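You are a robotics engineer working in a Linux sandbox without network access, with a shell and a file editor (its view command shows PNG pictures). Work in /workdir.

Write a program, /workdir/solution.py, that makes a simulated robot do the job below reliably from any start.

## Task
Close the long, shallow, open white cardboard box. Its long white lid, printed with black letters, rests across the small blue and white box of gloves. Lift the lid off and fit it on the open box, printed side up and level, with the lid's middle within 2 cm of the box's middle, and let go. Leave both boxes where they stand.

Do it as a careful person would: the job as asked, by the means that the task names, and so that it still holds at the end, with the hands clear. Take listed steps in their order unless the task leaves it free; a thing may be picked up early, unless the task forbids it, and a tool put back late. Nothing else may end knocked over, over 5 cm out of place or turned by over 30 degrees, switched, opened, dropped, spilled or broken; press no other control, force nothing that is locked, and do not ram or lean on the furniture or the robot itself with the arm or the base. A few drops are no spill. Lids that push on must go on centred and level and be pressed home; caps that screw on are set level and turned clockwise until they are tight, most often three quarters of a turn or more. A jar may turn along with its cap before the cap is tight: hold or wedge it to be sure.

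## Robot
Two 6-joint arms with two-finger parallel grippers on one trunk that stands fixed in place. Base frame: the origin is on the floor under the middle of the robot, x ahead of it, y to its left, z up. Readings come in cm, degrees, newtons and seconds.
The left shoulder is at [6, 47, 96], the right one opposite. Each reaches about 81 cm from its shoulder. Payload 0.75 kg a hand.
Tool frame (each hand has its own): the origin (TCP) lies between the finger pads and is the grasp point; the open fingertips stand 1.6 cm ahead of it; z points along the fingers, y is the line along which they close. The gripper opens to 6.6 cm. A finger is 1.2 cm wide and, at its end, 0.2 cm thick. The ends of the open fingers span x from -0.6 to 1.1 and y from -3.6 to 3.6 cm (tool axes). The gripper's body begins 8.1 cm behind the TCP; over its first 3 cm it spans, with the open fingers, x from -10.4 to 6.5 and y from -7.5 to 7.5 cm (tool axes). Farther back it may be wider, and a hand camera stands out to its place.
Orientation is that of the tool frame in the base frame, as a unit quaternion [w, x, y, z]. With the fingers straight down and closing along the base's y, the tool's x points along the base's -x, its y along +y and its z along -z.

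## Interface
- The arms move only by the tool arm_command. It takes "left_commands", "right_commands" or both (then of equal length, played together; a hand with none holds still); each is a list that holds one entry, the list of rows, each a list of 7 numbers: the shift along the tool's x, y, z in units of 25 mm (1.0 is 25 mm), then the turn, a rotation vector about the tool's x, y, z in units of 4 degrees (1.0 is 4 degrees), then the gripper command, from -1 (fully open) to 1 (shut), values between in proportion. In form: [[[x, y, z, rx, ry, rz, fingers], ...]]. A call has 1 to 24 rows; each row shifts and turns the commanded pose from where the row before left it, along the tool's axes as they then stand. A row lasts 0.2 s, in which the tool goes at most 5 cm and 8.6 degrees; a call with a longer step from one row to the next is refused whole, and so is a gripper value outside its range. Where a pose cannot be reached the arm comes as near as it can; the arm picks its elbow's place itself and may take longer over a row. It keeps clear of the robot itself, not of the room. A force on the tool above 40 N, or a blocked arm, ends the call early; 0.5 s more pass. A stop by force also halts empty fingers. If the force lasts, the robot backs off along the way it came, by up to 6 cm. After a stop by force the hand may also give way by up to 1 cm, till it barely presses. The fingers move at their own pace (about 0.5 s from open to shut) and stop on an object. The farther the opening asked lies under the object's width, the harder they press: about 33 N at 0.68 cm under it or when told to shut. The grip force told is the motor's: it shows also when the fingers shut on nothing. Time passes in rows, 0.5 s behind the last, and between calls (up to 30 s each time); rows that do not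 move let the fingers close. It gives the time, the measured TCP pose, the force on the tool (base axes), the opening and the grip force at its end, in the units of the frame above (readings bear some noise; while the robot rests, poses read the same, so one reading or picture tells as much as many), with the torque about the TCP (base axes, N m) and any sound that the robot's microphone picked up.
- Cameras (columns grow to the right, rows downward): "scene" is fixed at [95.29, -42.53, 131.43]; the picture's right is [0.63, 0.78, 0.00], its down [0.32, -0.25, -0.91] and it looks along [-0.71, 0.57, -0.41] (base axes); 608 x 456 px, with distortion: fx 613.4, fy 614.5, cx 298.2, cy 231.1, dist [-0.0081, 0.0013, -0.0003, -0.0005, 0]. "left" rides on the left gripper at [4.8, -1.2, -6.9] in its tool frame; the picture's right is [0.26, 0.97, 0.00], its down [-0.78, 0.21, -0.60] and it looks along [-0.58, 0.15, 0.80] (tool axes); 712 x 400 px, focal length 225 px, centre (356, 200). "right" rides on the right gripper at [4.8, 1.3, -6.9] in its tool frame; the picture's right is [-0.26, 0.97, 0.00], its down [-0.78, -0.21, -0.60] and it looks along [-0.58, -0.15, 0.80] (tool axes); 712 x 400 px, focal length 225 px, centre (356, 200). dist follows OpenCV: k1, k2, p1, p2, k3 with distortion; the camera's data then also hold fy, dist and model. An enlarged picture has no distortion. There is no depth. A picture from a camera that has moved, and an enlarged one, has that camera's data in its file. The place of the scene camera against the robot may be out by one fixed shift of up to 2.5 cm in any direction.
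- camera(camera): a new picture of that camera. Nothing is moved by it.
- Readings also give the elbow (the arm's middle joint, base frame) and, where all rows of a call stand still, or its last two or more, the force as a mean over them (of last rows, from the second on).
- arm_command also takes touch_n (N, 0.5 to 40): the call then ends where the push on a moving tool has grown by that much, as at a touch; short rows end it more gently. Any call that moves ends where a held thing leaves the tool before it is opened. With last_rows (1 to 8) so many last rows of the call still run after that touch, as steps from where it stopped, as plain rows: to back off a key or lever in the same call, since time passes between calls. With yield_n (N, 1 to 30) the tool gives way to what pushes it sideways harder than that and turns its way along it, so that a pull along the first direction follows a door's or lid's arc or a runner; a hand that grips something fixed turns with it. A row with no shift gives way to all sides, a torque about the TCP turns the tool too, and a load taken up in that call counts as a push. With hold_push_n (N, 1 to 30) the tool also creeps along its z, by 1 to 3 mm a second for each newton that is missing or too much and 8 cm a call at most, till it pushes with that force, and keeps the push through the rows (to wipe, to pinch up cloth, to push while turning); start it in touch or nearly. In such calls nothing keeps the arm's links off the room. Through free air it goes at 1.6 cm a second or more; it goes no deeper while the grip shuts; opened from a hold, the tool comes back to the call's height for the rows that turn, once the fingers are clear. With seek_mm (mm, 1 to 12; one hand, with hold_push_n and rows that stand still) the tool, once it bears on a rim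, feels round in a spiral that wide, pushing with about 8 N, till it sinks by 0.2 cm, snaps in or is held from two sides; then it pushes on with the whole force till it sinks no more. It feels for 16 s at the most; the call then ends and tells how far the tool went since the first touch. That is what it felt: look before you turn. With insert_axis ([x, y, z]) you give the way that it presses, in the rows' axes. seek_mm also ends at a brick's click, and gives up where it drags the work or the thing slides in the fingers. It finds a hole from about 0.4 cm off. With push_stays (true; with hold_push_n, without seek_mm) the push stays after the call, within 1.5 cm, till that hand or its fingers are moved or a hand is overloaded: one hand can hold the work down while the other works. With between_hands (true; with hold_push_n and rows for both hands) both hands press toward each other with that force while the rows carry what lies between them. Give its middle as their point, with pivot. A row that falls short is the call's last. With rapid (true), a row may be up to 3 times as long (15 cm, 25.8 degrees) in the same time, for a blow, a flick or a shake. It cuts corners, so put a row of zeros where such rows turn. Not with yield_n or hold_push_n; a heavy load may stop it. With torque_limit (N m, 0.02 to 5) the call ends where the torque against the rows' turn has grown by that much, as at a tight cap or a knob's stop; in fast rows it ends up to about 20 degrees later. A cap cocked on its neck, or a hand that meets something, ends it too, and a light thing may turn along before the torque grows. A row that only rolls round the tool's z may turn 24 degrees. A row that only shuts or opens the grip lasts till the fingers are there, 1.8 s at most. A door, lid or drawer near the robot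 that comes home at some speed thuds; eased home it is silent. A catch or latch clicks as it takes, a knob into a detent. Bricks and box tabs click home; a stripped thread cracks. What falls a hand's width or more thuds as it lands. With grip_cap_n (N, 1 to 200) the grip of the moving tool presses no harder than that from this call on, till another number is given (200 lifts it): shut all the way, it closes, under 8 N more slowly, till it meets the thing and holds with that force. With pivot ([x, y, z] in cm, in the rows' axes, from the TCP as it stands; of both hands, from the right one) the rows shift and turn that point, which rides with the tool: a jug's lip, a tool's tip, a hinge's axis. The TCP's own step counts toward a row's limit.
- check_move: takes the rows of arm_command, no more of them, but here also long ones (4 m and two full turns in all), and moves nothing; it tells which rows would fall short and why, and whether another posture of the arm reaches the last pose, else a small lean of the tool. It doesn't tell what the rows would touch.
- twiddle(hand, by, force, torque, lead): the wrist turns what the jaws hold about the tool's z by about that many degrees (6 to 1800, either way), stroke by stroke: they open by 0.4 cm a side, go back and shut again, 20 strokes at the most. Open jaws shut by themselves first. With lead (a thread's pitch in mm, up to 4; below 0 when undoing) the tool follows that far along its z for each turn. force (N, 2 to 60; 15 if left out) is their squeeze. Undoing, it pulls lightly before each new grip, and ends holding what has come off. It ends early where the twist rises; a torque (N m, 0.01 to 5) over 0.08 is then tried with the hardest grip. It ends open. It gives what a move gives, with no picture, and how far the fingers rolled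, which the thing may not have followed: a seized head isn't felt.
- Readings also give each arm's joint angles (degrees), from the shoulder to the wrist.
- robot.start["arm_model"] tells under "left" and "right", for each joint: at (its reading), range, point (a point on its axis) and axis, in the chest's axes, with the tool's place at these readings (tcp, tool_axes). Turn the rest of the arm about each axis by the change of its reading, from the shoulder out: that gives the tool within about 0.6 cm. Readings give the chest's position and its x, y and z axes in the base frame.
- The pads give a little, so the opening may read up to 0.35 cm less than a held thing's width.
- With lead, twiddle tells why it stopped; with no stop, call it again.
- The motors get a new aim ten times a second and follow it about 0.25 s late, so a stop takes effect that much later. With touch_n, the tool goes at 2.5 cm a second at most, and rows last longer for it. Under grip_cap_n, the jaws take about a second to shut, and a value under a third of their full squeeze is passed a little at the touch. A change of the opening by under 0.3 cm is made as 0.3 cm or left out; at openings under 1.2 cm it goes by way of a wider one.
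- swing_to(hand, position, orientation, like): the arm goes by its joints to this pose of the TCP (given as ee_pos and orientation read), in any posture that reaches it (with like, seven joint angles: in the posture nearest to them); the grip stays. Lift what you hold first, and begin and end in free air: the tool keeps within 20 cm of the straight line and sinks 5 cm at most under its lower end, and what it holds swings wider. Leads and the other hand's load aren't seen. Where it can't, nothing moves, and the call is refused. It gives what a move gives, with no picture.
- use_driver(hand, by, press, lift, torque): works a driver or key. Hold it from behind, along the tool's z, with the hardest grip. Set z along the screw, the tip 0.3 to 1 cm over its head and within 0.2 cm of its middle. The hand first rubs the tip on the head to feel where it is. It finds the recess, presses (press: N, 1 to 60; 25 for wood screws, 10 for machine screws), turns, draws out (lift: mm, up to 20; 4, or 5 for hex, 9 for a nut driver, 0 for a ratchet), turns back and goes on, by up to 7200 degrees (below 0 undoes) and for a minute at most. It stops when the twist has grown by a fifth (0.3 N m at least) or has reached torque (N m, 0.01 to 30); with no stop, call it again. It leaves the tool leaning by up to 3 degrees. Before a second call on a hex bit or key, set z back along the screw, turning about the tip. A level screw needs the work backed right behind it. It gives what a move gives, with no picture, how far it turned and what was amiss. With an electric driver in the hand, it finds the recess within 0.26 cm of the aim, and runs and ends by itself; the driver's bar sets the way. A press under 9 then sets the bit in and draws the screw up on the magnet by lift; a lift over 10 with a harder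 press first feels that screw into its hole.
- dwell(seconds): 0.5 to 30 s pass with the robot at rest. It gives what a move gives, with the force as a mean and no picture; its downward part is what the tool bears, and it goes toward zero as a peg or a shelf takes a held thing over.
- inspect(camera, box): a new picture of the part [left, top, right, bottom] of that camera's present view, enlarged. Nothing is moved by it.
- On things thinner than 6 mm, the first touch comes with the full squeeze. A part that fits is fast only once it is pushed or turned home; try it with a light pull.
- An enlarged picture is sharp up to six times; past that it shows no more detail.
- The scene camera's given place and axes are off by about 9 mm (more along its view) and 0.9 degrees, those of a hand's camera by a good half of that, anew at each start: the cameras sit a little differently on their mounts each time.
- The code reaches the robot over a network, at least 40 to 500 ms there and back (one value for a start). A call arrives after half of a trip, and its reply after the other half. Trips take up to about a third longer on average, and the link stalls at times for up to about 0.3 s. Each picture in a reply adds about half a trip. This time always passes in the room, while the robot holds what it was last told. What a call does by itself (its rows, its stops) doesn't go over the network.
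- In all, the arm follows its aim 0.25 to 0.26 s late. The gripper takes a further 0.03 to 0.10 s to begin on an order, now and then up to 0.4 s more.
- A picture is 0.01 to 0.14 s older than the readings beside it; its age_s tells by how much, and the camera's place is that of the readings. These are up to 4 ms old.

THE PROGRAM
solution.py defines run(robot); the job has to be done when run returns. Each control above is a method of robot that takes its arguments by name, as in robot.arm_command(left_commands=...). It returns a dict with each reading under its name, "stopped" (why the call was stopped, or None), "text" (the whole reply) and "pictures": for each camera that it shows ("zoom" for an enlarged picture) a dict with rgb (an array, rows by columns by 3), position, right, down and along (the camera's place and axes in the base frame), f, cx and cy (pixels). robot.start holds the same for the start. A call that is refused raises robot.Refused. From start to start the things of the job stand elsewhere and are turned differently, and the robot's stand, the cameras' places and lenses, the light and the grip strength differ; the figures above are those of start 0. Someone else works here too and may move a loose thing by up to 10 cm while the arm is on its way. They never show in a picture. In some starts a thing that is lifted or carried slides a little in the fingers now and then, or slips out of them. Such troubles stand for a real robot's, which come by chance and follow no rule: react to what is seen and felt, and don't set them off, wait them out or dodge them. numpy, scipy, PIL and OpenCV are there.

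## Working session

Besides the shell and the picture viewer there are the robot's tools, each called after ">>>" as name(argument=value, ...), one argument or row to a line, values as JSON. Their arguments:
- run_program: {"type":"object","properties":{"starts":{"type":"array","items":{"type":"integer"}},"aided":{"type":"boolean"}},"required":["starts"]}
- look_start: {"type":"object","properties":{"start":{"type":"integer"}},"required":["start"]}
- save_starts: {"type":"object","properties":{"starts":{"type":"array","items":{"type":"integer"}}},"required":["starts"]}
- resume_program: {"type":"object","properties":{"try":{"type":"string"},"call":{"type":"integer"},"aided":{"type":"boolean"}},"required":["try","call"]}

Start 0 reads:
time_s: 0.0
left_ee_pos: [34.67, 23.46, 108.67]
left_orientation: [-0.004, 0.0, 1.0, 0.004]
left_contact_force: [-0.5, -0.6, -0.1]
left_torque: [0.04, -0.01, -0.01]
left_width: 6.59
left_finger_force: 0.0
left_joint angles: [39.4, 3.0, 0.0, 81.3, 0.0, 96.5, 39.3]
left_elbow: [11.79, 42.19, 125.71]
right_ee_pos: [27.48, -9.3, 108.67]
right_orientation: [-0.002, 0.0, 1.0, -0.004]
right_contact_force: [0.5, 0.2, 0.8]
right_torque: [-0.03, 0.03, -0.03]
right_width: 6.59
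right_finger_force: 0.1
right_joint angles: [60.3, 16.3, 0.0, 63.1, 0.0, 101.2, 60.3]
right_elbow: [12.99, -34.72, 123.12]
chest position: [0.0, -0.0, 96.0]
chest axes: [[1.0, -0.0002, 0.0], [0.0002, 1.0, 0.0], [0.0, 0.0, 1.0]]
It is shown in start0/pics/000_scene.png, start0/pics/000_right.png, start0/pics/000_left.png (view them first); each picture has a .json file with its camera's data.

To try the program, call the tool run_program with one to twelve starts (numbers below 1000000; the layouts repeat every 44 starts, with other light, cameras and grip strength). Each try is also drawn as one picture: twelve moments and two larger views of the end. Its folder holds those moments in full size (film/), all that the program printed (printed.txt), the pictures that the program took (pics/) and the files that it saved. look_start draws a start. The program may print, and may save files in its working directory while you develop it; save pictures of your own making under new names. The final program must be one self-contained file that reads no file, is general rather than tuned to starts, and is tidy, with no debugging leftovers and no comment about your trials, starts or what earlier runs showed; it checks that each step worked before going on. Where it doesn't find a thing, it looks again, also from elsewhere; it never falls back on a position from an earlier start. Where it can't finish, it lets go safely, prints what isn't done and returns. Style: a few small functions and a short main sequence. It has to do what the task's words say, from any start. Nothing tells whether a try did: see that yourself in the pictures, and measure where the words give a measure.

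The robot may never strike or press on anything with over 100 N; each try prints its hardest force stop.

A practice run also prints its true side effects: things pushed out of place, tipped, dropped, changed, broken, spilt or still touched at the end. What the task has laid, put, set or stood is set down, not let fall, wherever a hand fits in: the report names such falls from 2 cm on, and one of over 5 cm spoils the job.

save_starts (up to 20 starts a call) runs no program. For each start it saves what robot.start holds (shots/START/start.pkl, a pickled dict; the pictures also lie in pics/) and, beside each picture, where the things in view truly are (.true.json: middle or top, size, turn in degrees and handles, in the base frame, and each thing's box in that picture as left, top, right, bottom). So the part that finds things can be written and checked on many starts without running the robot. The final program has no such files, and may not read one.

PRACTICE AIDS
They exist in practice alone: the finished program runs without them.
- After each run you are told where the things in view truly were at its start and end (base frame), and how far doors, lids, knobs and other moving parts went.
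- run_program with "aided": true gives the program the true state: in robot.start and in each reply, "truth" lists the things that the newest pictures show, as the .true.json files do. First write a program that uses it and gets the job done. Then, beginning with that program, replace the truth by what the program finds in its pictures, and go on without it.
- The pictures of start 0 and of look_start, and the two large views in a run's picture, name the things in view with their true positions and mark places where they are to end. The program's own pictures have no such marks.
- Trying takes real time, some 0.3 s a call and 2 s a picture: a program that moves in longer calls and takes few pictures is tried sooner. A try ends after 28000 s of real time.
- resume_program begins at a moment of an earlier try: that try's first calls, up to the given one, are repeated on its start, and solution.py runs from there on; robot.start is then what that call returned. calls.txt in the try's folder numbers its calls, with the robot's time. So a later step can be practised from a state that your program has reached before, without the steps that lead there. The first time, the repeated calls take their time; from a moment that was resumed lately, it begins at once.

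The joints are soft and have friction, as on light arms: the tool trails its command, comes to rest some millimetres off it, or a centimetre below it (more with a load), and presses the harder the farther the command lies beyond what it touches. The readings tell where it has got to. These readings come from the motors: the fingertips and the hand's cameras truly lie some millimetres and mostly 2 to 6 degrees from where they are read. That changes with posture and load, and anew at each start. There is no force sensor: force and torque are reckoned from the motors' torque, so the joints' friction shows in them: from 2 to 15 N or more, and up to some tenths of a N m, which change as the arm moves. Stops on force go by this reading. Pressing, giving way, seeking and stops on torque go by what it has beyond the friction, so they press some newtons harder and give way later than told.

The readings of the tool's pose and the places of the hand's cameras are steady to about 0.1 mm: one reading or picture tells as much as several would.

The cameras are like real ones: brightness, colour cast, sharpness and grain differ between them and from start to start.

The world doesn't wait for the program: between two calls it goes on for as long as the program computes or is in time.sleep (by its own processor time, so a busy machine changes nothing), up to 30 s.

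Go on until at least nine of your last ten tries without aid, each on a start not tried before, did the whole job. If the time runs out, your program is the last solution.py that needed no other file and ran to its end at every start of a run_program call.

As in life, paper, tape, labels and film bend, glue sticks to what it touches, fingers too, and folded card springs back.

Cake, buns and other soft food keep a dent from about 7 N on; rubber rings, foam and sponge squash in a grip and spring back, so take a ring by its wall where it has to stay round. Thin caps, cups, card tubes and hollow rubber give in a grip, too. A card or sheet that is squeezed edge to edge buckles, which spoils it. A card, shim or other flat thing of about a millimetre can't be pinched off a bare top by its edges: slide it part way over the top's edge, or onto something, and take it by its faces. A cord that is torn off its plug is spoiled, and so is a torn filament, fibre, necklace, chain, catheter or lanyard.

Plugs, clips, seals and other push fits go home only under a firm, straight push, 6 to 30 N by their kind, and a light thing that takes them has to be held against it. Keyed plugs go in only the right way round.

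```bash
cd /workdir; ls -laR . | head -50; for f in start0/pics/*.json; do echo $f; cat $f; echo; done
```

```text
.:
total 16
drwxr-xr-x  4 agent agent 4096 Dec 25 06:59 .
drwxr-xr-x 22 root  root  4096 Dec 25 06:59 ..
drwxr-xr-x  2 agent agent 4096 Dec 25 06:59 pics
drwxr-xr-x  3 agent agent 4096 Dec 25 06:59 start0

./pics:
total 8
drwxr-xr-x 2 agent agent 4096 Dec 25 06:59 .
drwxr-xr-x 4 agent agent 4096 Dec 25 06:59 ..

./start0:
total 12
drwxr-xr-x 3 agent agent 4096 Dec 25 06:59 .
drwxr-xr-x 4 agent agent 4096 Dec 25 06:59 ..
drwxr-xr-x 2 agent agent 4096 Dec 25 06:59 pics

./start0/pics:
total 1088
drwxr-xr-x 2 agent agent   4096 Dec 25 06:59 .
drwxr-xr-x 3 agent agent   4096 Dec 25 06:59 ..
-rw-r--r-- 1 agent agent    195 Jan  1  1970 000_left.json
-rw-r--r-- 1 agent agent 347853 Jan  1  1970 000_left.png
-rw-r--r-- 1 agent agent    198 Jan  1  1970 000_right.json
-rw-r--r-- 1 agent agent 364009 Jan  1  1970 000_right.png
-rw-r--r-- 1 agent agent    275 Jan  1  1970 000_scene.json
-rw-r--r-- 1 agent agent 378030 Jan  1  1970 000_scene.png
start0/pics/000_left.json
{"position": [29.86, 22.21, 115.55], "right": [-0.2551, 0.9669, 0.0102], "down": [0.7824, 0.2002, 0.5896], "along": [0.568, 0.1584, -0.8076], "f": 225.2, "cx": 356.0, "cy": 200.0, "age_s": 0.029}
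start0/pics/000_right.json
{"position": [22.77, -7.98, 115.61], "right": [0.2562, 0.9666, -0.0104], "down": [0.7793, -0.2001, 0.5938], "along": [0.5719, -0.1602, -0.8045], "f": 225.2, "cx": 356.0, "cy": 200.0, "age_s": 0.016}
start0/pics/000_scene.json
{"position": [95.29, -42.53, 131.43], "right": [0.6279, 0.7783, 0.0], "down": [0.3156, -0.2546, -0.9141], "along": [-0.7114, 0.574, -0.4055], "f": 613.4, "cx": 298.2, "cy": 231.1, "fy": 614.5, "dist": [-0.0081, 0.0013, -0.0003, -0.0005, 0], "model": "radial", "age_s": 0.101}
```

View /workdir/start0/pics/000_scene.png

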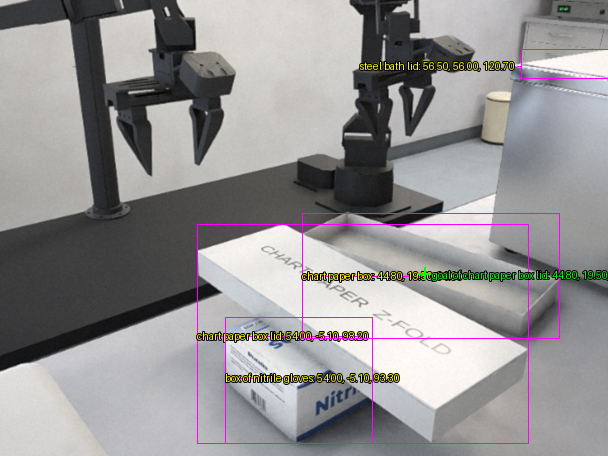

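View /workdir/start0/pics/000_right.png

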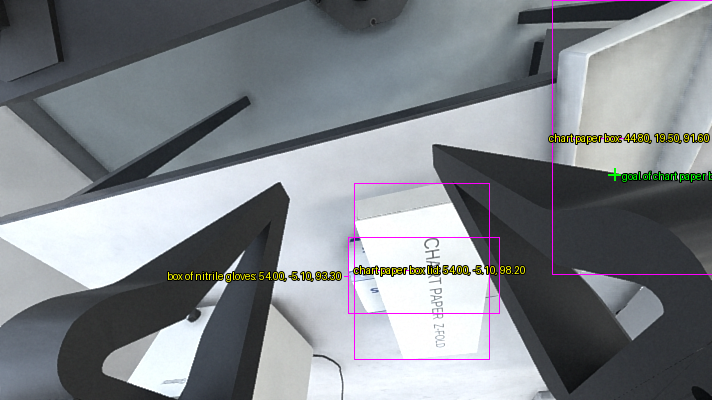

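View /workdir/start0/pics/000_left.png

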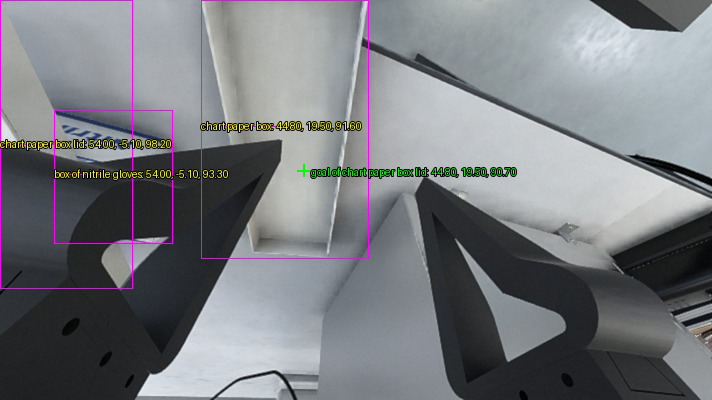

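>>> save_starts(
  starts=[0,1,2,3,4,5,6,7,8,9,10,11,12,13,14,15,16,17,18,19],
)

```text
shots/0: start.pkl, pics/000_scene.true.json, pics/000_right.true.json, pics/000_left.true.json
shots/1: start.pkl, pics/000_scene.true.json, pics/000_right.true.json, pics/000_left.true.json
shots/2: start.pkl, pics/000_scene.true.json, pics/000_right.true.json, pics/000_left.true.json
shots/3: start.pkl, pics/000_scene.true.json, pics/000_right.true.json, pics/000_left.true.json
shots/4: start.pkl, pics/000_scene.true.json, pics/000_right.true.json, pics/000_left.true.json
shots/5: start.pkl, pics/000_scene.true.json, pics/000_right.true.json, pics/000_left.true.json
shots/6: start.pkl, pics/000_scene.true.json, pics/000_right.true.json, pics/000_left.true.json
shots/7: start.pkl, pics/000_scene.true.json, pics/000_right.true.json, pics/000_left.true.json
shots/8: start.pkl, pics/000_scene.true.json, pics/000_right.true.json, pics/000_left.true.json
shots/9: start.pkl, pics/000_scene.true.json, pics/000_right.true.json, pics/000_left.true.json
shots/10: start.pkl, pics/000_scene.true.json, pics/000_right.true.json, pics/000_left.true.json
shots/11: start.pkl, pics/000_scene.true.json, pics/000_right.true.json, pics/000_left.true.json
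shots/12: start.pkl, pics/000_scene.true.json, pics/000_right.true.json, pics/000_left.true.json
shots/13: start.pkl, pics/000_scene.true.json, pics/000_right.true.json, pics/000_left.true.json
shots/14: start.pkl, pics/000_scene.true.json, pics/000_right.true.json, pics/000_left.true.json
shots/15: start.pkl, pics/000_scene.true.json, pics/000_right.true.json, pics/000_left.true.json
shots/16: start.pkl, pics/000_scene.true.json, pics/000_right.true.json, pics/000_left.true.json
shots/17: start.pkl, pics/000_scene.true.json, pics/000_right.true.json, pics/000_left.true.json
shots/18: start.pkl, pics/000_scene.true.json, pics/000_right.true.json, pics/000_left.true.json
shots/19: start.pkl, pics/000_scene.true.json, pics/000_right.true.json, pics/000_left.true.json
```

>>> look_start(
  start=1,
)

```text
time_s: 0.0
left_ee_pos: [31.43, 16.42, 111.37]
left_orientation: [-0.004, 0.0, 1.0, 0.004]
left_contact_force: [-0.1, -0.3, 0.8]
left_torque: [0.07, 0.02, 0.0]
left_width: 6.6
left_finger_force: 0.1
left_joint angles: [50.2, 9.3, 0.0, 67.8, 0.0, 103.5, 50.2]
left_elbow: [12.89, 38.71, 124.6]
right_ee_pos: [34.65, -69.66, 107.51]
right_orientation: [-0.015, 0.0, 1.0, 0.012]
right_contact_force: [-1.0, 0.6, -1.6]
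right_torque: [0.01, -0.04, 0.05]
right_width: 6.6
right_finger_force: 0.0
right_joint angles: [-38.3, 2.7, 0.0, 83.8, -0.1, 95.7, -38.3]
right_elbow: [11.8, -51.59, 125.69]
chest position: [-0.01, 0.03, 96.01]
chest axes: [[1.0, -0.0002, 0.0], [0.0002, 1.0, 0.0], [0.0, 0.0, 1.0]]
pictures: runs/002_start1/pics/000_scene.png, runs/002_start1/pics/000_right.png, runs/002_start1/pics/000_left.png
```

>>> save_starts(
  starts=[20,21,22,23,24,25,26,27,28,29,30,31],
)

```text
shots/20: start.pkl, pics/000_scene.true.json, pics/000_right.true.json, pics/000_left.true.json
shots/21: start.pkl, pics/000_scene.true.json, pics/000_right.true.json, pics/000_left.true.json
shots/22: start.pkl, pics/000_scene.true.json, pics/000_right.true.json, pics/000_left.true.json
shots/23: start.pkl, pics/000_scene.true.json, pics/000_right.true.json, pics/000_left.true.json
shots/24: start.pkl, pics/000_scene.true.json, pics/000_right.true.json, pics/000_left.true.json
shots/25: start.pkl, pics/000_scene.true.json, pics/000_right.true.json, pics/000_left.true.json
shots/26: start.pkl, pics/000_scene.true.json, pics/000_right.true.json, pics/000_left.true.json
shots/27: start.pkl, pics/000_scene.true.json, pics/000_right.true.json, pics/000_left.true.json
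shots/28: start.pkl, pics/000_scene.true.json, pics/000_right.true.json, pics/000_left.true.json
shots/29: start.pkl, pics/000_scene.true.json, pics/000_right.true.json, pics/000_left.true.json
shots/30: start.pkl, pics/000_scene.true.json, pics/000_right.true.json, pics/000_left.true.json
shots/31: start.pkl, pics/000_scene.true.json, pics/000_right.true.json, pics/000_left.true.json
```

```bash
cd /workdir; cat shots/0/pics/000_scene.true.json; echo; cat shots/0/pics/000_left.true.json; echo; python3 -c "
import pickle
d=pickle.load(open('shots/0/start.pkl','rb'))
for k,v in d.items():
    if k=='pictures':
        for c,p in v.items(): print(c,{a:(b if a!='rgb' else b.shape) for a,b in p.items()})
    else: print(k,':',v)
"; nproc; free -g; python3 -V; python3 -c "import cv2,scipy,numpy;print(cv2.__version__,scipy.__version__,numpy.__version__)"; pip list 2>/dev/null
```

```text
{"time_s": 0.0, "things": [{"name": "chart paper box lid", "centre": [54.0, -5.1, 98.2], "size": [35.8, 13.0, 3.3], "yaw": 0.0, "tilt": 0, "foot_top_z": [96.6, 99.9], "box": [197, 224, 528, 443]}, {"name": "chart paper box", "centre": [44.8, 19.5, 91.6], "size": [35.0, 12.2, 3.2], "yaw": -170.0, "tilt": 0, "foot_top_z": [90.0, 93.2], "box": [302, 213, 559, 338]}, {"name": "box of nitrile gloves", "centre": [54.0, -5.1, 93.3], "size": [21.5, 12.2, 6.6], "yaw": -90.0, "tilt": 0, "foot_top_z": [90.0, 96.6], "box": [225, 317, 372, 443]}, {"name": "steel bath lid", "centre": [56.5, 56.0, 120.7], "size": [40.8, 20.7, 4.9], "yaw": -90.0, "tilt": 0, "foot_top_z": [118.3, 123.2], "handles": [[54.5, 62.6, 122.7]], "box": [521, 49, 611, 78]}]}
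{"time_s": 0.0, "things": [{"name": "chart paper box lid", "centre": [54.0, -5.1, 98.2], "size": [35.8, 13.0, 3.3], "yaw": 0.0, "tilt": 0, "foot_top_z": [96.6, 99.9], "box": [0, 0, 132, 288]}, {"name": "chart paper box", "centre": [44.8, 19.5, 91.6], "size": [35.0, 12.2, 3.2], "yaw": -170.0, "tilt": 0, "foot_top_z": [90.0, 93.2], "box": [201, 0, 368, 258]}, {"name": "box of nitrile gloves", "centre": [54.0, -5.1, 93.3], "size": [21.5, 12.2, 6.6], "yaw": -90.0, "tilt": 0, "foot_top_z": [90.0, 96.6], "box": [54, 110, 172, 243]}, {"name": "steel bath lid", "centre": [56.5, 56.0, 120.7], "size": [40.8, 20.7, 4.9], "yaw": -90.0, "tilt": 0, "foot_top_z": [118.3, 123.2], "handles": [[54.5, 62.6, 122.7]]}]}
stopped : None
text : time_s: 0.0
left_ee_pos: [34.67, 23.46, 108.67]
left_orientation: [-0.004, 0.0, 1.0, 0.004]
left_contact_force: [-0.5, -0.6, -0.1]
left_torque: [0.04, -0.01, -0.01]
left_width: 6.59
left_finger_force: 0.0
left_joint angles: [39.4, 3.0, 0.0, 81.3, 0.0, 96.5, 39.3]
left_elbow: [11.79, 42.19, 125.71]
right_ee_pos: [27.48, -9.3, 108.67]
right_orientation: [-0.002, 0.0, 1.0, -0.004]
right_contact_force: [0.5, 0.2, 0.8]
right_torque: [-0.03, 0.03, -0.03]
right_width: 6.59
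right_finger_force: 0.1
right_joint angles: [60.3, 16.3, 0.0, 63.1, 0.0, 101.2, 60.3]
right_elbow: [12.99, -34.72, 123.12]
chest position: [0.0, -0.0, 96.0]
chest axes: [[1.0, -0.0002, 0.0], [0.0002, 1.0, 0.0], [0.0, 0.0, 1.0]]
time_s : 0.0
left_ee_pos : [34.67, 23.46, 108.67]
left_orientation : [-0.004, 0.0, 1.0, 0.004]
left_contact_force : [-0.5, -0.6, -0.1]
left_torque : [0.04, -0.01, -0.01]
left_width : 6.59
left_finger_force : 0.0
left_joint angles : [39.4, 3.0, 0.0, 81.3, 0.0, 96.5, 39.3]
left_elbow : [11.79, 42.19, 125.71]
right_ee_pos : [27.48, -9.3, 108.67]
right_orientation : [-0.002, 0.0, 1.0, -0.004]
right_contact_force : [0.5, 0.2, 0.8]
right_torque : [-0.03, 0.03, -0.03]
right_width : 6.59
right_finger_force : 0.1
right_joint angles : [60.3, 16.3, 0.0, 63.1, 0.0, 101.2, 60.3]
right_elbow : [12.99, -34.72, 123.12]
chest position : [0.0, -0.0, 96.0]
chest axes : [[1.0, -0.0002, 0.0], [0.0002, 1.0, 0.0], [0.0, 0.0, 1.0]]
scene {'position': array([ 95.29, -42.53, 131.43]), 'right': array([0.6279, 0.7783, 0.    ]), 'down': array([ 0.3156, -0.2546, -0.9141]), 'along': array([-0.7114,  0.574 , -0.4055]), 'f': 613.4, 'cx': 298.2, 'cy': 231.1, 'fy': 614.5, 'dist': array([-0.0081,  0.0013, -0.0003, -0.0005,  0.    ]), 'model': 'radial', 'age_s': 0.101, 'rgb': (456, 608, 3)}
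right {'position': array([ 22.77,  -7.98, 115.61]), 'right': array([ 0.2562,  0.9666, -0.0104]), 'down': array([ 0.7793, -0.2001,  0.5938]), 'along': array([ 0.5719, -0.1602, -0.8045]), 'f': 225.2, 'cx': 356.0, 'cy': 200.0, 'age_s': 0.016, 'rgb': (400, 712, 3)}
left {'position': array([ 29.86,  22.21, 115.55]), 'right': array([-0.2551,  0.9669,  0.0102]), 'down': array([0.7824, 0.2002, 0.5896]), 'along': array([ 0.568 ,  0.1584, -0.8076]), 'f': 225.2, 'cx': 356.0, 'cy': 200.0, 'age_s': 0.029, 'rgb': (400, 712, 3)}
arm_model : {'left': {'at': [39.4, 2.96, 0.0, 81.32, 0.03, 96.46, 39.32], 'range': [[-175.0, 175.0], [-104.0, 70.0], [0.0, 0.0], [2.0, 178.0], [-175.0, 175.0], [-105.0, 126.0], [-175.0, 175.0]], 'point': [[6.0, 47.0, -4.8], [6.0, 47.0, 0.0], [6.0, 47.0, 0.0], [11.79, 42.24, 29.65], [27.17, 29.61, 31.64], [34.86, 23.29, 32.64], [34.75, 23.38, 22.17]], 'axis': [[0.0, 0.0, -1.0], [0.6347, 0.7727, 0.0], [0.0, 0.0, 0.0], [0.6347, 0.7727, 0.0], [-0.7689, 0.6316, -0.0996], [0.6348, 0.7727, -0.0005], [0.0103, -0.0079, 0.9999]], 'slides': [False, False, False, False, False, False, False], 'tcp': [34.66, 23.45, 12.67], 'tool_axes': [[-1.0, 0.0006, 0.0095], [0.0007, 1.0, 0.0079], [-0.0095, 0.0079, -0.9999]]}, 'right': {'at': [60.32, 16.29, 0.0, 63.09, 0.0, 101.21, 60.27], 'range': [[-175.0, 175.0], [-104.0, 70.0], [0.0, 0.0], [2.0, 178.0], [-175.0, 175.0], [-105.0, 126.0], [-175.0, 175.0]], 'point': [[6.0, -47.0, -4.81], [6.0, -47.0, 0.0], [6.0, -47.0, 0.0], [13.0, -34.72, 27.12], [22.73, -17.64, 30.81], [27.6, -9.1, 32.65], [27.55, -9.2, 22.18]], 'axis': [[0.0, 0.0, 1.0], [-0.8688, 0.4952, 0.0], [0.0, 0.0, 0.0], [-0.8688, 0.4952, 0.0], [0.4867, 0.8539, 0.1843], [-0.8688, 0.4952, 0.0001], [-0.0051, -0.0089, -0.9999]], 'slides': [False, False, False, False, False, False, False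], 'tcp': [27.51, -9.28, 12.68], 'tool_axes': [[-1.0, -0.0001, 0.0044], [-0.0001, 1.0, -0.0089], [-0.0044, -0.0089, -1.0]]}}
2
               total        used        free      shared  buff/cache   available
Mem:               3           0           3           0           0           3
Swap:              0           0           0
Python 3.13.15
4.12.0 1.16.1 2.3.5
```

```bash
cd /workdir; cat > summ.py <<'E'
import pickle,json,glob,numpy as np,cv2,sys
for s in range(32):
    d=pickle.load(open(f'shots/{s}/start.pkl','rb'))
    T={}
    for c in ['scene','left','right']:
        for t in json.load(open(f'shots/{s}/pics/000_{c}.true.json'))['things']: T[t['name']]=t
    print(s,'L',d['left_ee_pos'],'R',d['right_ee_pos'],'cam',d['pictures']['scene']['position'],d['pictures']['scene']['f'], 'chest',d['chest position'])
    for n,t in T.items(): print('    ',n,t['centre'],t['size'],t['yaw'],t['tilt'],t['foot_top_z'])
for k in range(0,32,8):
    ims=[]
    for s in range(k,k+8):
        d=pickle.load(open(f'shots/{s}/start.pkl','rb'))
        im=d['pictures']['scene']['rgb'][:,:,::-1].copy()
        im=cv2.resize(im,(608,456))
        cv2.putText(im,str(s),(5,25),0,0.8,(0,0,255),2)
        ims.append(im)
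    ims.append(np.zeros_like(im))
    cv2.imwrite(f'pics/sheet{k}.png',np.vstack([np.hstack(ims[i:i+3]) for i in (0,3,6)]))
E
python3 summ.py
```

```text
0 L [34.67, 23.46, 108.67] R [27.48, -9.3, 108.67] cam [ 95.29 -42.53 131.43] 613.4 chest [0.0, -0.0, 96.0]
     chart paper box lid [54.0, -5.1, 98.2] [35.8, 13.0, 3.3] 0.0 0 [96.6, 99.9]
     chart paper box [44.8, 19.5, 91.6] [35.0, 12.2, 3.2] -170.0 0 [90.0, 93.2]
     box of nitrile gloves [54.0, -5.1, 93.3] [21.5, 12.2, 6.6] -90.0 0 [90.0, 96.6]
     steel bath lid [56.5, 56.0, 120.7] [40.8, 20.7, 4.9] -90.0 0 [118.3, 123.2]
1 L [31.43, 16.42, 111.37] R [34.65, -69.66, 107.51] cam [ 98.37 -93.03 134.53] 567.3 chest [-0.01, 0.03, 96.01]
     chart paper box lid [49.0, -12.0, 98.2] [35.8, 13.0, 3.3] 0.0 0 [96.6, 99.9]
     chart paper box [45.3, 19.5, 91.6] [35.0, 12.2, 3.2] 13.0 0 [90.0, 93.2]Traceback (most recent call last):
  File "/workdir/summ.py", line 8, in <module>
    for n,t in T.items(): print('    ',n,t['centre'],t['size'],t['yaw'],t['tilt'],t['foot_top_z'])
                                                     ~^^^^^^^^
KeyError: 'size'
```

```bash
cd /workdir; sed -i "s/print('    ',n,t\['centre'\].*/print('    ',n,*[t.get(k) for k in ('centre','size','yaw','tilt','foot_top_z')], [k for k in t if k not in ('name','centre','size','yaw','tilt','foot_top_z','box')])/" summ.py; python3 summ.py; cat shots/1/pics/000_scene.true.json
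```

```text
0 L [34.67, 23.46, 108.67] R [27.48, -9.3, 108.67] cam [ 95.29 -42.53 131.43] 613.4 chest [0.0, -0.0, 96.0]
     chart paper box lid [54.0, -5.1, 98.2] [35.8, 13.0, 3.3] 0.0 0 [96.6, 99.9] []
     chart paper box [44.8, 19.5, 91.6] [35.0, 12.2, 3.2] -170.0 0 [90.0, 93.2] []
     box of nitrile gloves [54.0, -5.1, 93.3] [21.5, 12.2, 6.6] -90.0 0 [90.0, 96.6] []
     steel bath lid [56.5, 56.0, 120.7] [40.8, 20.7, 4.9] -90.0 0 [118.3, 123.2] ['handles']
1 L [31.43, 16.42, 111.37] R [34.65, -69.66, 107.51] cam [ 98.37 -93.03 134.53] 567.3 chest [-0.01, 0.03, 96.01]
     chart paper box lid [49.0, -12.0, 98.2] [35.8, 13.0, 3.3] 0.0 0 [96.6, 99.9] []
     chart paper box [45.3, 19.5, 91.6] [35.0, 12.2, 3.2] 13.0 0 [90.0, 93.2] []
     centrifuge power button [53.7, -61.4, 92.6] None None None None ['handles', 'moves', 'axis', 'now', 'shut_open']
     centrifuge lid [67.9, -53.0, 107.6] None None None None ['handles', 'moves', 'axis', 'pivot', 'now', 'shut_open']
     box of nitrile gloves [49.0, -12.0, 93.3] [21.5, 12.2, 6.6] -90.0 0 [90.0, 96.6] []
     centrifuge [68.2, -53.0, 98.0] [24.0, 28.6, 16.0] -90.0 0 [90.0, 106.0] []
     steel bath lid [51.5, 51.0, 120.7] [40.8, 20.7, 4.9] -90.0 0 [118.3, 123.2] ['handles']
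2 L [30.97, 17.28, 108.68] R [34.22, -70.22, 107.31] cam [ 33.54  64.43 129.45] 592.3 chest [0.01, -0.0, 95.99]
     chart paper box lid [54.0, -9.0, 98.2] [35.8, 13.0, 3.3] 0.0 0 [96.6, 99.9] []
     chart paper box [65.2, 16.2, 91.6] [35.0, 12.2, 3.2] -5.0 0 [90.0, 93.2] []
     box of nitrile gloves [54.0, -9.0, 93.3] [21.5, 12.2, 6.6] -90.0 0 [90.0, 96.6] []
     centrifuge speed knob [58.1, -36.0, 93.2] None None None None ['handles', 'moves', 'axis', 'pivot', 'now', 'shut_open']
3 L [26.56, 11.75, 108.69] R [34.5, -69.83, 107.2] cam [  93.76 -131.14  152.25] 613.4 chest [-0.01, 0.02, 96.01]
     chart paper box lid [44.3, -13.0, 98.2] [35.8, 13.0, 3.3] 0.0 0 [96.6, 99.9] []
     chart paper box [52.2, 20.0, 91.6] [35.0, 12.2, 3.2] 28.0 0 [90.0, 93.2] []
     box of nitrile gloves [44.3, -13.0, 93.3] [21.5, 12.2, 6.6] -90.0 0 [90.0, 96.6] []
     centrifuge lid [67.9, -48.0, 107.6] None None None None ['handles', 'moves', 'axis', 'pivot', 'now', 'shut_open']
     centrifuge [68.2, -48.0, 98.0] [24.0, 28.6, 16.0] -90.0 0 [90.0, 106.0] []
4 L [29.79, 19.22, 109.04] R [35.96, -67.9, 107.65] cam [ 72.85 -98.93 145.92] 613.4 chest [0.0, 0.01, 96.0]
     chart paper box lid [44.0, -7.9, 98.2] [35.8, 13.0, 3.3] 0.0 0 [96.6, 99.9] []
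     chart paper box [39.0, 19.4, 91.6] [35.0, 12.2, 3.2] -22.0 0 [90.0, 93.2] []
     centrifuge power button [48.7, -61.4, 92.6] None None None None ['handles', 'moves', 'axis', 'now', 'shut_open']
     centrifuge lid [62.9, -53.0, 107.6] None None None None ['handles', 'moves', 'axis', 'pivot', 'now', 'shut_open']
     centrifuge [63.2, -53.0, 98.0] [24.0, 28.6, 16.0] -90.0 0 [90.0, 106.0] []
     box of nitrile gloves [44.0, -7.9, 93.3] [21.5, 12.2, 6.6] -90.0 0 [90.0, 96.6] []
     steel bath lid [46.5, 51.0, 120.7] [40.8, 20.7, 4.9] -90.0 0 [118.3, 123.2] ['handles']
     warming bath return hose [57.3, 38.0, 128.3] None None None None ['corners', 'top_z']
5 L [30.4, 18.19, 108.75] R [33.86, -70.56, 107.7] cam [100.42 -80.71 144.37] 526.7 chest [0.0, 0.01, 96.03]
     chart paper box lid [41.0, -18.0, 98.2] [35.8, 13.0, 3.3] 0.0 0 [96.6, 99.9] []
     chart paper box [40.1, 21.8, 91.6] [35.0, 12.2, 3.2] 179.0 0 [90.0, 93.2] []
     centrifuge lid [62.9, -53.0, 107.6] None None None None ['handles', 'moves', 'axis', 'pivot', 'now', 'shut_open']
     centrifuge [63.2, -53.0, 98.0] [24.0, 28.6, 16.0] -90.0 0 [90.0, 106.0] []
     steel bath lid [46.5, 51.0, 120.7] [40.8, 20.7, 4.9] -90.0 0 [118.3, 123.2] ['handles']
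     box of nitrile gloves [41.0, -18.0, 93.3] [21.5, 12.2, 6.6] -90.0 0 [90.0, 96.6] []
6 L [27.86, 8.22, 108.67] R [32.35, -72.29, 107.56] cam [  99.53 -130.69  154.45] 613.4 chest [-0.0, -0.0, 96.01]
     chart paper box lid [49.0, -13.7, 98.2] [35.8, 13.0, 3.3] 0.0 0 [96.6, 99.9] []
     chart paper box [44.0, 12.2, 91.6] [35.0, 12.2, 3.2] -159.0 0 [90.0, 93.2] []
     centrifuge power button [53.7, -66.4, 92.6] None None None None ['handles', 'moves', 'axis', 'now', 'shut_open']
     centrifuge speed knob [53.0, -61.0, 93.2] None None None None ['handles', 'moves', 'axis', 'pivot', 'now', 'shut_open']
     box of nitrile gloves [49.0, -13.7, 93.3] [21.5, 12.2, 6.6] -90.0 0 [90.0, 96.6] []
     centrifuge lid [67.9, -58.0, 107.6] None None None None ['handles', 'moves', 'axis', 'pivot', 'now', 'shut_open']
     centrifuge [68.2, -58.0, 98.0] [24.0, 28.6, 16.0] -90.0 0 [90.0, 106.0] []
7 L [30.72, 17.65, 108.69] R [37.33, -65.7, 107.27] cam [ 10.29  69.73 125.36] 584.5 chest [0.01, 0.0, 96.01]
     chart paper box lid [59.2, -3.0, 98.2] [35.8, 13.0, 3.3] 0.0 0 [96.6, 99.9] []
     chart paper box [51.9, 26.8, 91.6] [35.0, 12.2, 3.2] 6.0 0 [90.0, 93.2] []
     box of nitrile gloves [59.2, -3.0, 93.3] [21.5, 12.2, 6.6] -90.0 0 [90.0, 96.6] []
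     centrifuge lid [67.9, -38.0, 107.6] None None None None ['handles', 'moves', 'axis', 'pivot', 'now', 'shut_open']
     centrifuge [68.2, -38.0, 98.0] [24.0, 28.6, 16.0] -90.0 0 [90.0, 106.0] []
8 L [26.49, 11.9, 108.73] R [34.73, -69.55, 107.43] cam [ -40.23 -115.47  136.38] 613.4 chest [0.02, -0.01, 96.0]
     chart paper box lid [49.0, -9.8, 98.2] [35.8, 13.0, 3.3] 0.0 0 [96.6, 99.9] []
     chart paper box [44.2, 17.5, 91.6] [35.0, 12.2, 3.2] 8.0 0 [90.0, 93.2] []
     centrifuge power button [53.7, -56.4, 92.6] None None None None ['handles', 'moves', 'axis', 'now', 'shut_open']
     centrifuge speed knob [53.0, -51.0, 93.2] None None None None ['handles', 'moves', 'axis', 'pivot', 'now', 'shut_open']
     box of nitrile gloves [49.0, -9.8, 93.3] [21.5, 12.2, 6.6] -90.0 0 [90.0, 96.6] []
     centrifuge lid [67.9, -48.0, 107.6] None None None None ['handles', 'moves', 'axis', 'pivot', 'now', 'shut_open']
     centrifuge [68.2, -48.0, 98.0] [24.0, 28.6, 16.0] -90.0 0 [90.0, 106.0] []
9 L [26.26, 12.22, 108.72] R [34.7, -69.53, 107.43] cam [-35.62  80.18 138.06] 613.4 chest [-0.0, 0.0, 96.03]
     chart paper box lid [50.6, -13.0, 98.2] [35.8, 13.0, 3.3] 0.0 0 [96.6, 99.9] []
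     chart paper box [54.6, 21.8, 91.6] [35.0, 12.2, 3.2] -31.0 0 [90.0, 93.2] []
     centrifuge power button [58.7, -56.4, 92.6] None None None None ['handles', 'moves', 'axis', 'now', 'shut_open']
     centrifuge speed knob [58.0, -51.0, 93.2] None None None None ['handles', 'moves', 'axis', 'pivot', 'now', 'shut_open']
     box of nitrile gloves [50.6, -13.0, 93.3] [21.5, 12.2, 6.6] -90.0 0 [90.0, 96.6] []
     centrifuge lid [72.9, -48.0, 107.6] None None None None ['handles', 'moves', 'axis', 'pivot', 'now', 'shut_open']
10 L [27.55, 9.17, 108.64] R [25.35, -65.57, 111.9] cam [  59.67 -136.31  155.18] 613.4 chest [0.01, -0.01, 96.01]
     chart paper box lid [49.0, -16.3, 98.2] [35.8, 13.0, 3.3] 0.0 0 [96.6, 99.9] []
     chart paper box [50.3, 14.6, 91.6] [35.0, 12.2, 3.2] -26.0 0 [90.0, 93.2] []
     centrifuge power button [53.7, -56.4, 92.6] None None None None ['handles', 'moves', 'axis', 'now', 'shut_open']
     centrifuge speed knob [53.1, -51.0, 93.2] None None None None ['handles', 'moves', 'axis', 'pivot', 'now', 'shut_open']
     box of nitrile gloves [49.0, -16.3, 93.3] [21.5, 12.2, 6.6] -90.0 0 [90.0, 96.6] []
11 L [27.72, 8.52, 108.62] R [26.77, -11.23, 108.7] cam [ 54.26 -72.44 131.46] 594.2 chest [0.02, -0.0, 95.99]
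     chart paper box lid [62.3, -13.0, 98.2] [35.8, 13.0, 3.3] 0.0 0 [96.6, 99.9] []
     chart paper box [49.6, 11.2, 91.6] [35.0, 12.2, 3.2] 1.0 0 [90.0, 93.2] []
     box of nitrile gloves [62.3, -13.0, 93.3] [21.5, 12.2, 6.6] -90.0 0 [90.0, 96.6] []
12 L [29.7, 19.27, 108.69] R [36.7, -66.93, 109.68] cam [104.65 -82.19 142.41] 580.7 chest [0.01, 0.01, 96.02]
     chart paper box lid [51.4, -8.0, 98.2] [35.8, 13.0, 3.3] 0.0 0 [96.6, 99.9] []
     chart paper box [38.6, 23.7, 91.6] [35.0, 12.2, 3.2] -6.0 0 [90.0, 93.2] []
     centrifuge speed knob [48.1, -46.0, 93.2] None None None None ['handles', 'moves', 'axis', 'pivot', 'now', 'shut_open']
     centrifuge lid [62.9, -43.0, 107.6] None None None None ['handles', 'moves', 'axis', 'pivot', 'now', 'shut_open']
     centrifuge [63.2, -43.0, 98.0] [24.0, 28.6, 16.0] -90.0 0 [90.0, 106.0] []
13 L [31.76, 15.85, 108.63] R [35.2, -68.93, 107.63] cam [  79.89 -100.01  145.15] 613.4 chest [-0.01, -0.0, 95.99]
     chart paper box lid [49.0, -7.2, 98.2] [35.8, 13.0, 3.3] 0.0 0 [96.6, 99.9] []
     chart paper box [50.0, 17.5, 91.6] [35.0, 12.2, 3.2] -21.0 0 [90.0, 93.2] []
     box of nitrile gloves [49.0, -7.2, 93.3] [21.5, 12.2, 6.6] -90.0 0 [90.0, 96.6] []
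     centrifuge lid [67.9, -48.0, 107.6] None None None None ['handles', 'moves', 'axis', 'pivot', 'now', 'shut_open']
     centrifuge [68.2, -48.0, 98.0] [24.0, 28.6, 16.0] -90.0 0 [90.0, 106.0] []
14 L [36.02, 30.14, 108.75] R [37.24, -65.8, 107.39] cam [-21.49  55.85 128.  ] 613.4 chest [0.0, 0.01, 96.02]
     chart paper box lid [39.1, -8.0, 98.2] [35.8, 13.0, 3.3] 0.0 0 [96.6, 99.9] []
     chart paper box [41.3, 24.8, 91.6] [35.0, 12.2, 3.2] -10.0 0 [90.0, 93.2] []
     centrifuge power button [53.7, -51.4, 92.6] None None None None ['handles', 'moves', 'axis', 'now', 'shut_open']
     centrifuge speed knob [53.0, -46.0, 93.2] None None None None ['handles', 'moves', 'axis', 'pivot', 'now', 'shut_open']
     centrifuge lid [67.9, -43.0, 107.6] None None None None ['handles', 'moves', 'axis', 'pivot', 'now', 'shut_open']
     centrifuge [68.2, -43.0, 98.0] [24.0, 28.6, 16.0] -90.0 0 [90.0, 106.0] []
     box of nitrile gloves [39.1, -8.0, 93.3] [21.5, 12.2, 6.6] -90.0 0 [90.0, 96.6] []
15 L [27.11, 10.34, 108.62] R [29.82, -19.26, 113.7] cam [ 57.51 -70.81 132.27] 612.6 chest [-0.01, -0.0, 96.0]
     chart paper box lid [42.1, -18.0, 98.2] [35.8, 13.0, 3.3] 0.0 0 [96.6, 99.9] []
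     chart paper box [53.6, 6.0, 91.6] [35.0, 12.2, 3.2] -18.0 0 [90.0, 93.2] []
     box of nitrile gloves [42.1, -18.0, 93.3] [21.5, 12.2, 6.6] -90.0 0 [90.0, 96.6] []
16 L [33.66, 24.87, 108.78] R [36.82, -66.51, 107.25] cam [ 96.81 -91.14 135.37] 576.3 chest [0.01, -0.0, 96.0]
     chart paper box lid [49.0, -4.5, 98.2] [35.8, 13.0, 3.3] 0.0 0 [96.6, 99.9] []
     chart paper box [46.9, 22.5, 91.6] [35.0, 12.2, 3.2] 168.0 0 [90.0, 93.2] []
     centrifuge power button [53.7, -56.4, 92.6] None None None None ['handles', 'moves', 'axis', 'now', 'shut_open']
     centrifuge lid [67.9, -48.0, 107.6] None None None None ['handles', 'moves', 'axis', 'pivot', 'now', 'shut_open']
     box of nitrile gloves [49.0, -4.5, 93.3] [21.5, 12.2, 6.6] -90.0 0 [90.0, 96.6] []
     steel bath lid [51.5, 56.0, 120.7] [40.8, 20.7, 4.9] -90.0 0 [118.3, 123.2] ['handles']
     centrifuge [68.2, -48.0, 98.0] [24.0, 28.6, 16.0] -90.0 0 [90.0, 106.0] []
     warming bath return hose [62.3, 43.0, 128.3] None None None None ['corners', 'top_z']
17 L [27.28, 9.94, 108.62] R [26.2, -12.44, 112.41] cam [ 95.88 -89.99 145.04] 613.4 chest [-0.0, -0.01, 96.0]
     chart paper box lid [54.8, -8.0, 98.2] [35.8, 13.0, 3.3] 0.0 0 [96.6, 99.9] []
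     chart paper box [64.1, 12.4, 91.6] [35.0, 12.2, 3.2] -174.0 0 [90.0, 93.2] []
     box of nitrile gloves [54.8, -8.0, 93.3] [21.5, 12.2, 6.6] -90.0 0 [90.0, 96.6] []
18 L [27.01, 10.45, 108.71] R [31.27, -73.33, 107.46] cam [  51.67 -113.51  132.67] 613.4 chest [-0.0, -0.01, 96.01]
     chart paper box lid [49.0, -20.8, 98.2] [35.8, 13.0, 3.3] 0.0 0 [96.6, 99.9] []
     chart paper box [46.0, 15.5, 91.6] [35.0, 12.2, 3.2] 80.0 0 [90.0, 93.2] []
     centrifuge power button [53.7, -56.4, 92.6] None None None None ['handles', 'moves', 'axis', 'now', 'shut_open']
     centrifuge speed knob [53.1, -51.0, 93.2] None None None None ['handles', 'moves', 'axis', 'pivot', 'now', 'shut_open']
     box of nitrile gloves [49.0, -20.8, 93.3] [21.5, 12.2, 6.6] -90.0 0 [90.0, 96.6] []
     centrifuge lid [67.9, -48.0, 107.6] None None None None ['handles', 'moves', 'axis', 'pivot', 'now', 'shut_open']
19 L [27.76, 8.69, 108.6] R [30.49, -18.06, 108.76] cam [ 28.92 -73.16 120.71] 613.4 chest [0.01, -0.0, 96.02]
     chart paper box lid [63.2, -18.0, 98.2] [35.8, 13.0, 3.3] 0.0 0 [96.6, 99.9] []
     chart paper box [57.3, 10.2, 91.6] [35.0, 12.2, 3.2] 158.0 0 [90.0, 93.2] []
     box of nitrile gloves [63.2, -18.0, 93.3] [21.5, 12.2, 6.6] -90.0 0 [90.0, 96.6] []
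20 L [34.95, 23.08, 108.75] R [37.08, -66.17, 107.43] cam [-20.01  37.4  134.22] 547.7 chest [-0.02, 0.01, 96.0]
     chart paper box lid [49.0, -1.2, 98.2] [35.8, 13.0, 3.3] 0.0 0 [96.6, 99.9] []
     chart paper box [56.5, 22.1, 91.6] [35.0, 12.2, 3.2] -8.0 0 [90.0, 93.2] []
     centrifuge power button [53.7, -56.4, 92.6] None None None None ['handles', 'moves', 'axis', 'now', 'shut_open']
     centrifuge speed knob [53.0, -51.0, 93.2] None None None None ['handles', 'moves', 'axis', 'pivot', 'now', 'shut_open']
     box of nitrile gloves [49.0, -1.2, 93.3] [21.5, 12.2, 6.6] -90.0 0 [90.0, 96.6] []
     centrifuge lid [67.9, -48.0, 107.6] None None None None ['handles', 'moves', 'axis', 'pivot', 'now', 'shut_open']
     centrifuge [68.2, -48.0, 98.0] [24.0, 28.6, 16.0] -90.0 0 [90.0, 106.0] []
21 L [26.2, 12.37, 108.69] R [34.06, -70.35, 107.23] cam [102.01 -95.02 133.22] 491.5 chest [-0.01, -0.01, 96.01]
     chart paper box lid [49.0, -10.3, 98.2] [35.8, 13.0, 3.3] 0.0 0 [96.6, 99.9] []
     chart paper box [60.9, 16.4, 91.6] [35.0, 12.2, 3.2] 11.0 0 [90.0, 93.2] []
     centrifuge power button [53.7, -61.4, 92.6] None None None None ['handles', 'moves', 'axis', 'now', 'shut_open']
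     centrifuge speed knob [53.0, -56.0, 93.2] None None None None ['handles', 'moves', 'axis', 'pivot', 'now', 'shut_open']
     centrifuge lid [67.9, -53.0, 107.6] None None None None ['handles', 'moves', 'axis', 'pivot', 'now', 'shut_open']
     centrifuge [68.2, -53.0, 98.0] [24.0, 28.6, 16.0] -90.0 0 [90.0, 106.0] []
22 L [27.45, 9.49, 112.51] R [32.97, -71.64, 107.21] cam [  1.4   60.21 124.08] 613.4 chest [-0.01, -0.0, 96.0]
     chart paper box lid [56.9, -13.0, 98.2] [35.8, 13.0, 3.3] 0.0 0 [96.6, 99.9] []
     chart paper box [47.2, 14.0, 91.6] [35.0, 12.2, 3.2] -26.0 0 [90.0, 93.2] []
     centrifuge lid [67.9, -48.0, 107.6] None None None None ['handles', 'moves', 'axis', 'pivot', 'now', 'shut_open']
     box of nitrile gloves [56.9, -13.0, 93.3] [21.5, 12.2, 6.6] -90.0 0 [90.0, 96.6] []
     centrifuge [68.2, -48.0, 98.0] [24.0, 28.6, 16.0] -90.0 0 [90.0, 106.0] []
23 L [31.54, 16.13, 108.66] R [35.11, -69.06, 107.41] cam [-19.58  30.5  143.38] 561.3 chest [0.01, -0.01, 95.99]
     chart paper box lid [49.0, -8.4, 98.2] [35.8, 13.0, 3.3] 0.0 0 [96.6, 99.9] []
     chart paper box [53.6, 18.7, 91.6] [35.0, 12.2, 3.2] -5.0 0 [90.0, 93.2] []
     centrifuge power button [53.7, -56.4, 92.6] None None None None ['handles', 'moves', 'axis', 'now', 'shut_open']
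     centrifuge speed knob [53.0, -51.0, 93.2] None None None None ['handles', 'moves', 'axis', 'pivot', 'now', 'shut_open']
     box of nitrile gloves [49.0, -8.4, 93.3] [21.5, 12.2, 6.6] -90.0 0 [90.0, 96.6] []
     centrifuge lid [67.9, -48.0, 107.6] None None None None ['handles', 'moves', 'axis', 'pivot', 'now', 'shut_open']
     centrifuge [68.2, -48.0, 98.0] [24.0, 28.6, 16.0] -90.0 0 [90.0, 106.0] []
24 L [34.99, 22.99, 108.75] R [27.62, -8.79, 108.56] cam [ 64.15 -55.24 137.05] 613.4 chest [-0.01, -0.01, 95.99]
     chart paper box lid [54.0, -4.8, 98.2] [35.8, 13.0, 3.3] 0.0 0 [96.6, 99.9] []
     chart paper box [49.9, 24.4, 91.6] [35.0, 12.2, 3.2] 13.0 0 [90.0, 93.2] []
     box of nitrile gloves [54.0, -4.8, 93.3] [21.5, 12.2, 6.6] -90.0 0 [90.0, 96.6] []
     steel bath lid [56.5, 56.0, 120.7] [40.8, 20.7, 4.9] -90.0 0 [118.3, 123.2] ['handles']
     warming bath return hose [67.3, 43.0, 128.3] None None None None ['corners', 'top_z']
25 L [31.12, 35.01, 108.81] R [39.66, -46.97, 108.42] cam [-33.8   48.57 135.97] 613.4 chest [0.01, -0.0, 96.0]
     chart paper box lid [44.0, 0.4, 98.2] [35.8, 13.0, 3.3] 0.0 0 [96.6, 99.9] []
     chart paper box [35.8, 31.3, 91.6] [35.0, 12.2, 3.2] 164.0 0 [90.0, 93.2] []
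     centrifuge speed knob [48.1, -46.0, 93.2] None None None None ['handles', 'moves', 'axis', 'pivot', 'now', 'shut_open']
     centrifuge power button [48.7, -51.4, 92.6] None None None None ['handles', 'moves', 'axis', 'now', 'shut_open']
     centrifuge lid [62.9, -43.0, 107.6] None None None None ['handles', 'moves', 'axis', 'pivot', 'now', 'shut_open']
     centrifuge [63.2, -43.0, 98.0] [24.0, 28.6, 16.0] -90.0 0 [90.0, 106.0] []
     box of nitrile gloves [44.0, 0.4, 93.3] [21.5, 12.2, 6.6] -90.0 0 [90.0, 96.6] []
26 L [29.43, 19.78, 114.6] R [35.91, -67.88, 107.43] cam [ 13.65  70.42 122.32] 613.4 chest [0.0, 0.0, 96.01]
     chart paper box lid [39.2, -8.0, 98.2] [35.8, 13.0, 3.3] 0.0 0 [96.6, 99.9] []
     chart paper box [43.3, 19.5, 91.6] [35.0, 12.2, 3.2] 165.0 0 [90.0, 93.2] []
     centrifuge speed knob [53.1, -46.0, 93.2] None None None None ['handles', 'moves', 'axis', 'pivot', 'now', 'shut_open']
     box of nitrile gloves [39.2, -8.0, 93.3] [21.5, 12.2, 6.6] -90.0 0 [90.0, 96.6] []
     centrifuge lid [67.9, -43.0, 107.6] None None None None ['handles', 'moves', 'axis', 'pivot', 'now', 'shut_open']
     centrifuge [68.2, -43.0, 98.0] [24.0, 28.6, 16.0] -90.0 0 [90.0, 106.0] []
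27 L [25.94, 13.03, 111.16] R [28.02, -7.39, 108.59] cam [ 12.28  67.13 121.27] 613.4 chest [0.0, -0.01, 96.01]
     chart paper box lid [54.0, -1.8, 98.2] [35.8, 13.0, 3.3] 0.0 0 [96.6, 99.9] []
     chart paper box [49.8, 17.6, 91.6] [35.0, 12.2, 3.2] 178.0 0 [90.0, 93.2] []
     box of nitrile gloves [54.0, -1.8, 93.3] [21.5, 12.2, 6.6] -90.0 0 [90.0, 96.6] []
28 L [27.17, 10.21, 108.62] R [31.8, -72.82, 107.31] cam [   9.87 -104.4   131.54] 613.4 chest [0.01, -0.0, 96.0]
     chart paper box lid [64.9, -18.0, 98.2] [35.8, 13.0, 3.3] 0.0 0 [96.6, 99.9] []
     chart paper box [62.7, 13.4, 91.6] [35.0, 12.2, 3.2] -28.0 0 [90.0, 93.2] []
     centrifuge power button [58.7, -61.4, 92.6] None None None None ['handles', 'moves', 'axis', 'now', 'shut_open']
     centrifuge speed knob [58.0, -56.0, 93.2] None None None None ['handles', 'moves', 'axis', 'pivot', 'now', 'shut_open']
29 L [26.89, 10.94, 108.66] R [34.12, -70.2, 107.46] cam [100.36 -93.56 140.28] 507.2 chest [0.02, 0.01, 96.0]
     chart paper box lid [54.0, -9.7, 98.2] [35.8, 13.0, 3.3] 0.0 0 [96.6, 99.9] []
     chart paper box [58.6, 16.2, 91.6] [35.0, 12.2, 3.2] -178.0 0 [90.0, 93.2] []
     centrifuge power button [58.7, -61.4, 92.6] None None None None ['handles', 'moves', 'axis', 'now', 'shut_open']
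     box of nitrile gloves [54.0, -9.7, 93.3] [21.5, 12.2, 6.6] -90.0 0 [90.0, 96.6] []
     centrifuge lid [72.9, -53.0, 107.6] None None None None ['handles', 'moves', 'axis', 'pivot', 'now', 'shut_open']
     centrifuge [73.2, -53.0, 98.0] [24.0, 28.6, 16.0] -90.0 0 [90.0, 106.0] []
30 L [30.72, 17.8, 108.76] R [27.88, -8.02, 108.62] cam [ 24.88 -67.05 126.22] 613.4 chest [-0.01, 0.01, 96.03]
     chart paper box lid [34.3, -13.0, 98.2] [35.8, 13.0, 3.3] 0.0 0 [96.6, 99.9] []
     chart paper box [39.5, 24.3, 91.6] [35.0, 12.2, 3.2] 5.0 0 [90.0, 93.2] []
     box of nitrile gloves [34.3, -13.0, 93.3] [21.5, 12.2, 6.6] -90.0 0 [90.0, 96.6] []
     warming bath return hose [57.3, 43.0, 128.3] None None None None ['corners', 'top_z']
     steel bath lid [46.5, 56.0, 120.7] [40.8, 20.7, 4.9] -90.0 0 [118.3, 123.2] ['handles']
31 L [30.14, 28.98, 114.15] R [28.82, -3.21, 108.59] cam [ 99.29 -76.82 130.86] 613.4 chest [0.0, -0.0, 96.01]
     chart paper box lid [44.0, 6.5, 98.2] [35.8, 13.0, 3.3] 0.0 0 [96.6, 99.9] []
     chart paper box [54.4, 31.3, 91.6] [35.0, 12.2, 3.2] -178.0 0 [90.0, 93.2] []
     box of nitrile gloves [44.0, 6.5, 93.3] [21.5, 12.2, 6.6] -90.0 0 [90.0, 96.6] []
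     warming bath return hose [57.3, 48.0, 128.3] None None None None ['corners', 'top_z']
     steel bath lid [46.5, 61.0, 120.7] [40.8, 20.7, 4.9] -90.0 0 [118.3, 123.2] ['handles']
{"time_s": 0.0, "things": [{"name": "chart paper box lid", "centre": [49.0, -12.0, 98.2], "size": [35.8, 13.0, 3.3], "yaw": 0.0, "tilt": 0, "foot_top_z": [96.6, 99.9], "box": [316, 255, 540, 351]}, {"name": "chart paper box", "centre": [45.3, 19.5, 91.6], "size": [35.0, 12.2, 3.2], "yaw": 13.0, "tilt": 0, "foot_top_z": [90.0, 93.2], "box": [400, 254, 575, 315]}, {"name": "centrifuge power button", "centre": [53.7, -61.4, 92.6], "handles": [[53.5, -61.4, 92.6]], "moves": "slides", "axis": [1.0, 0.0, 0.0], "now": -0.0, "shut_open": [0.0, 0.2]}, {"name": "centrifuge lid", "centre": [67.9, -53.0, 107.6], "handles": [[52.9, -53.0, 107.1]], "moves": "turns", "axis": [0.0, 1.0, 0.0], "pivot": [81.9, -53.0, 106.4], "now": -0.0, "shut_open": [0.0, 100.0], "box": [172, 291, 557, 466]}, {"name": "box of nitrile gloves", "centre": [49.0, -12.0, 93.3], "size": [21.5, 12.2, 6.6], "yaw": -90.0, "tilt": 0, "foot_top_z": [90.0, 96.6]}, {"name": "centrifuge", "centre": [68.2, -53.0, 98.0], "size": [24.0, 28.6, 16.0], "yaw": -90.0, "tilt": 0, "foot_top_z": [90.0, 106.0], "box": [179, 376, 553, 466]}, {"name": "steel bath lid", "centre": [51.5, 51.0, 120.7], "size": [40.8, 20.7, 4.9], "yaw": -90.0, "tilt": 0, "foot_top_z": [118.3, 123.2], "handles": [[49.5, 57.6, 122.7]], "box": [501, 125, 611, 162]}]}
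```

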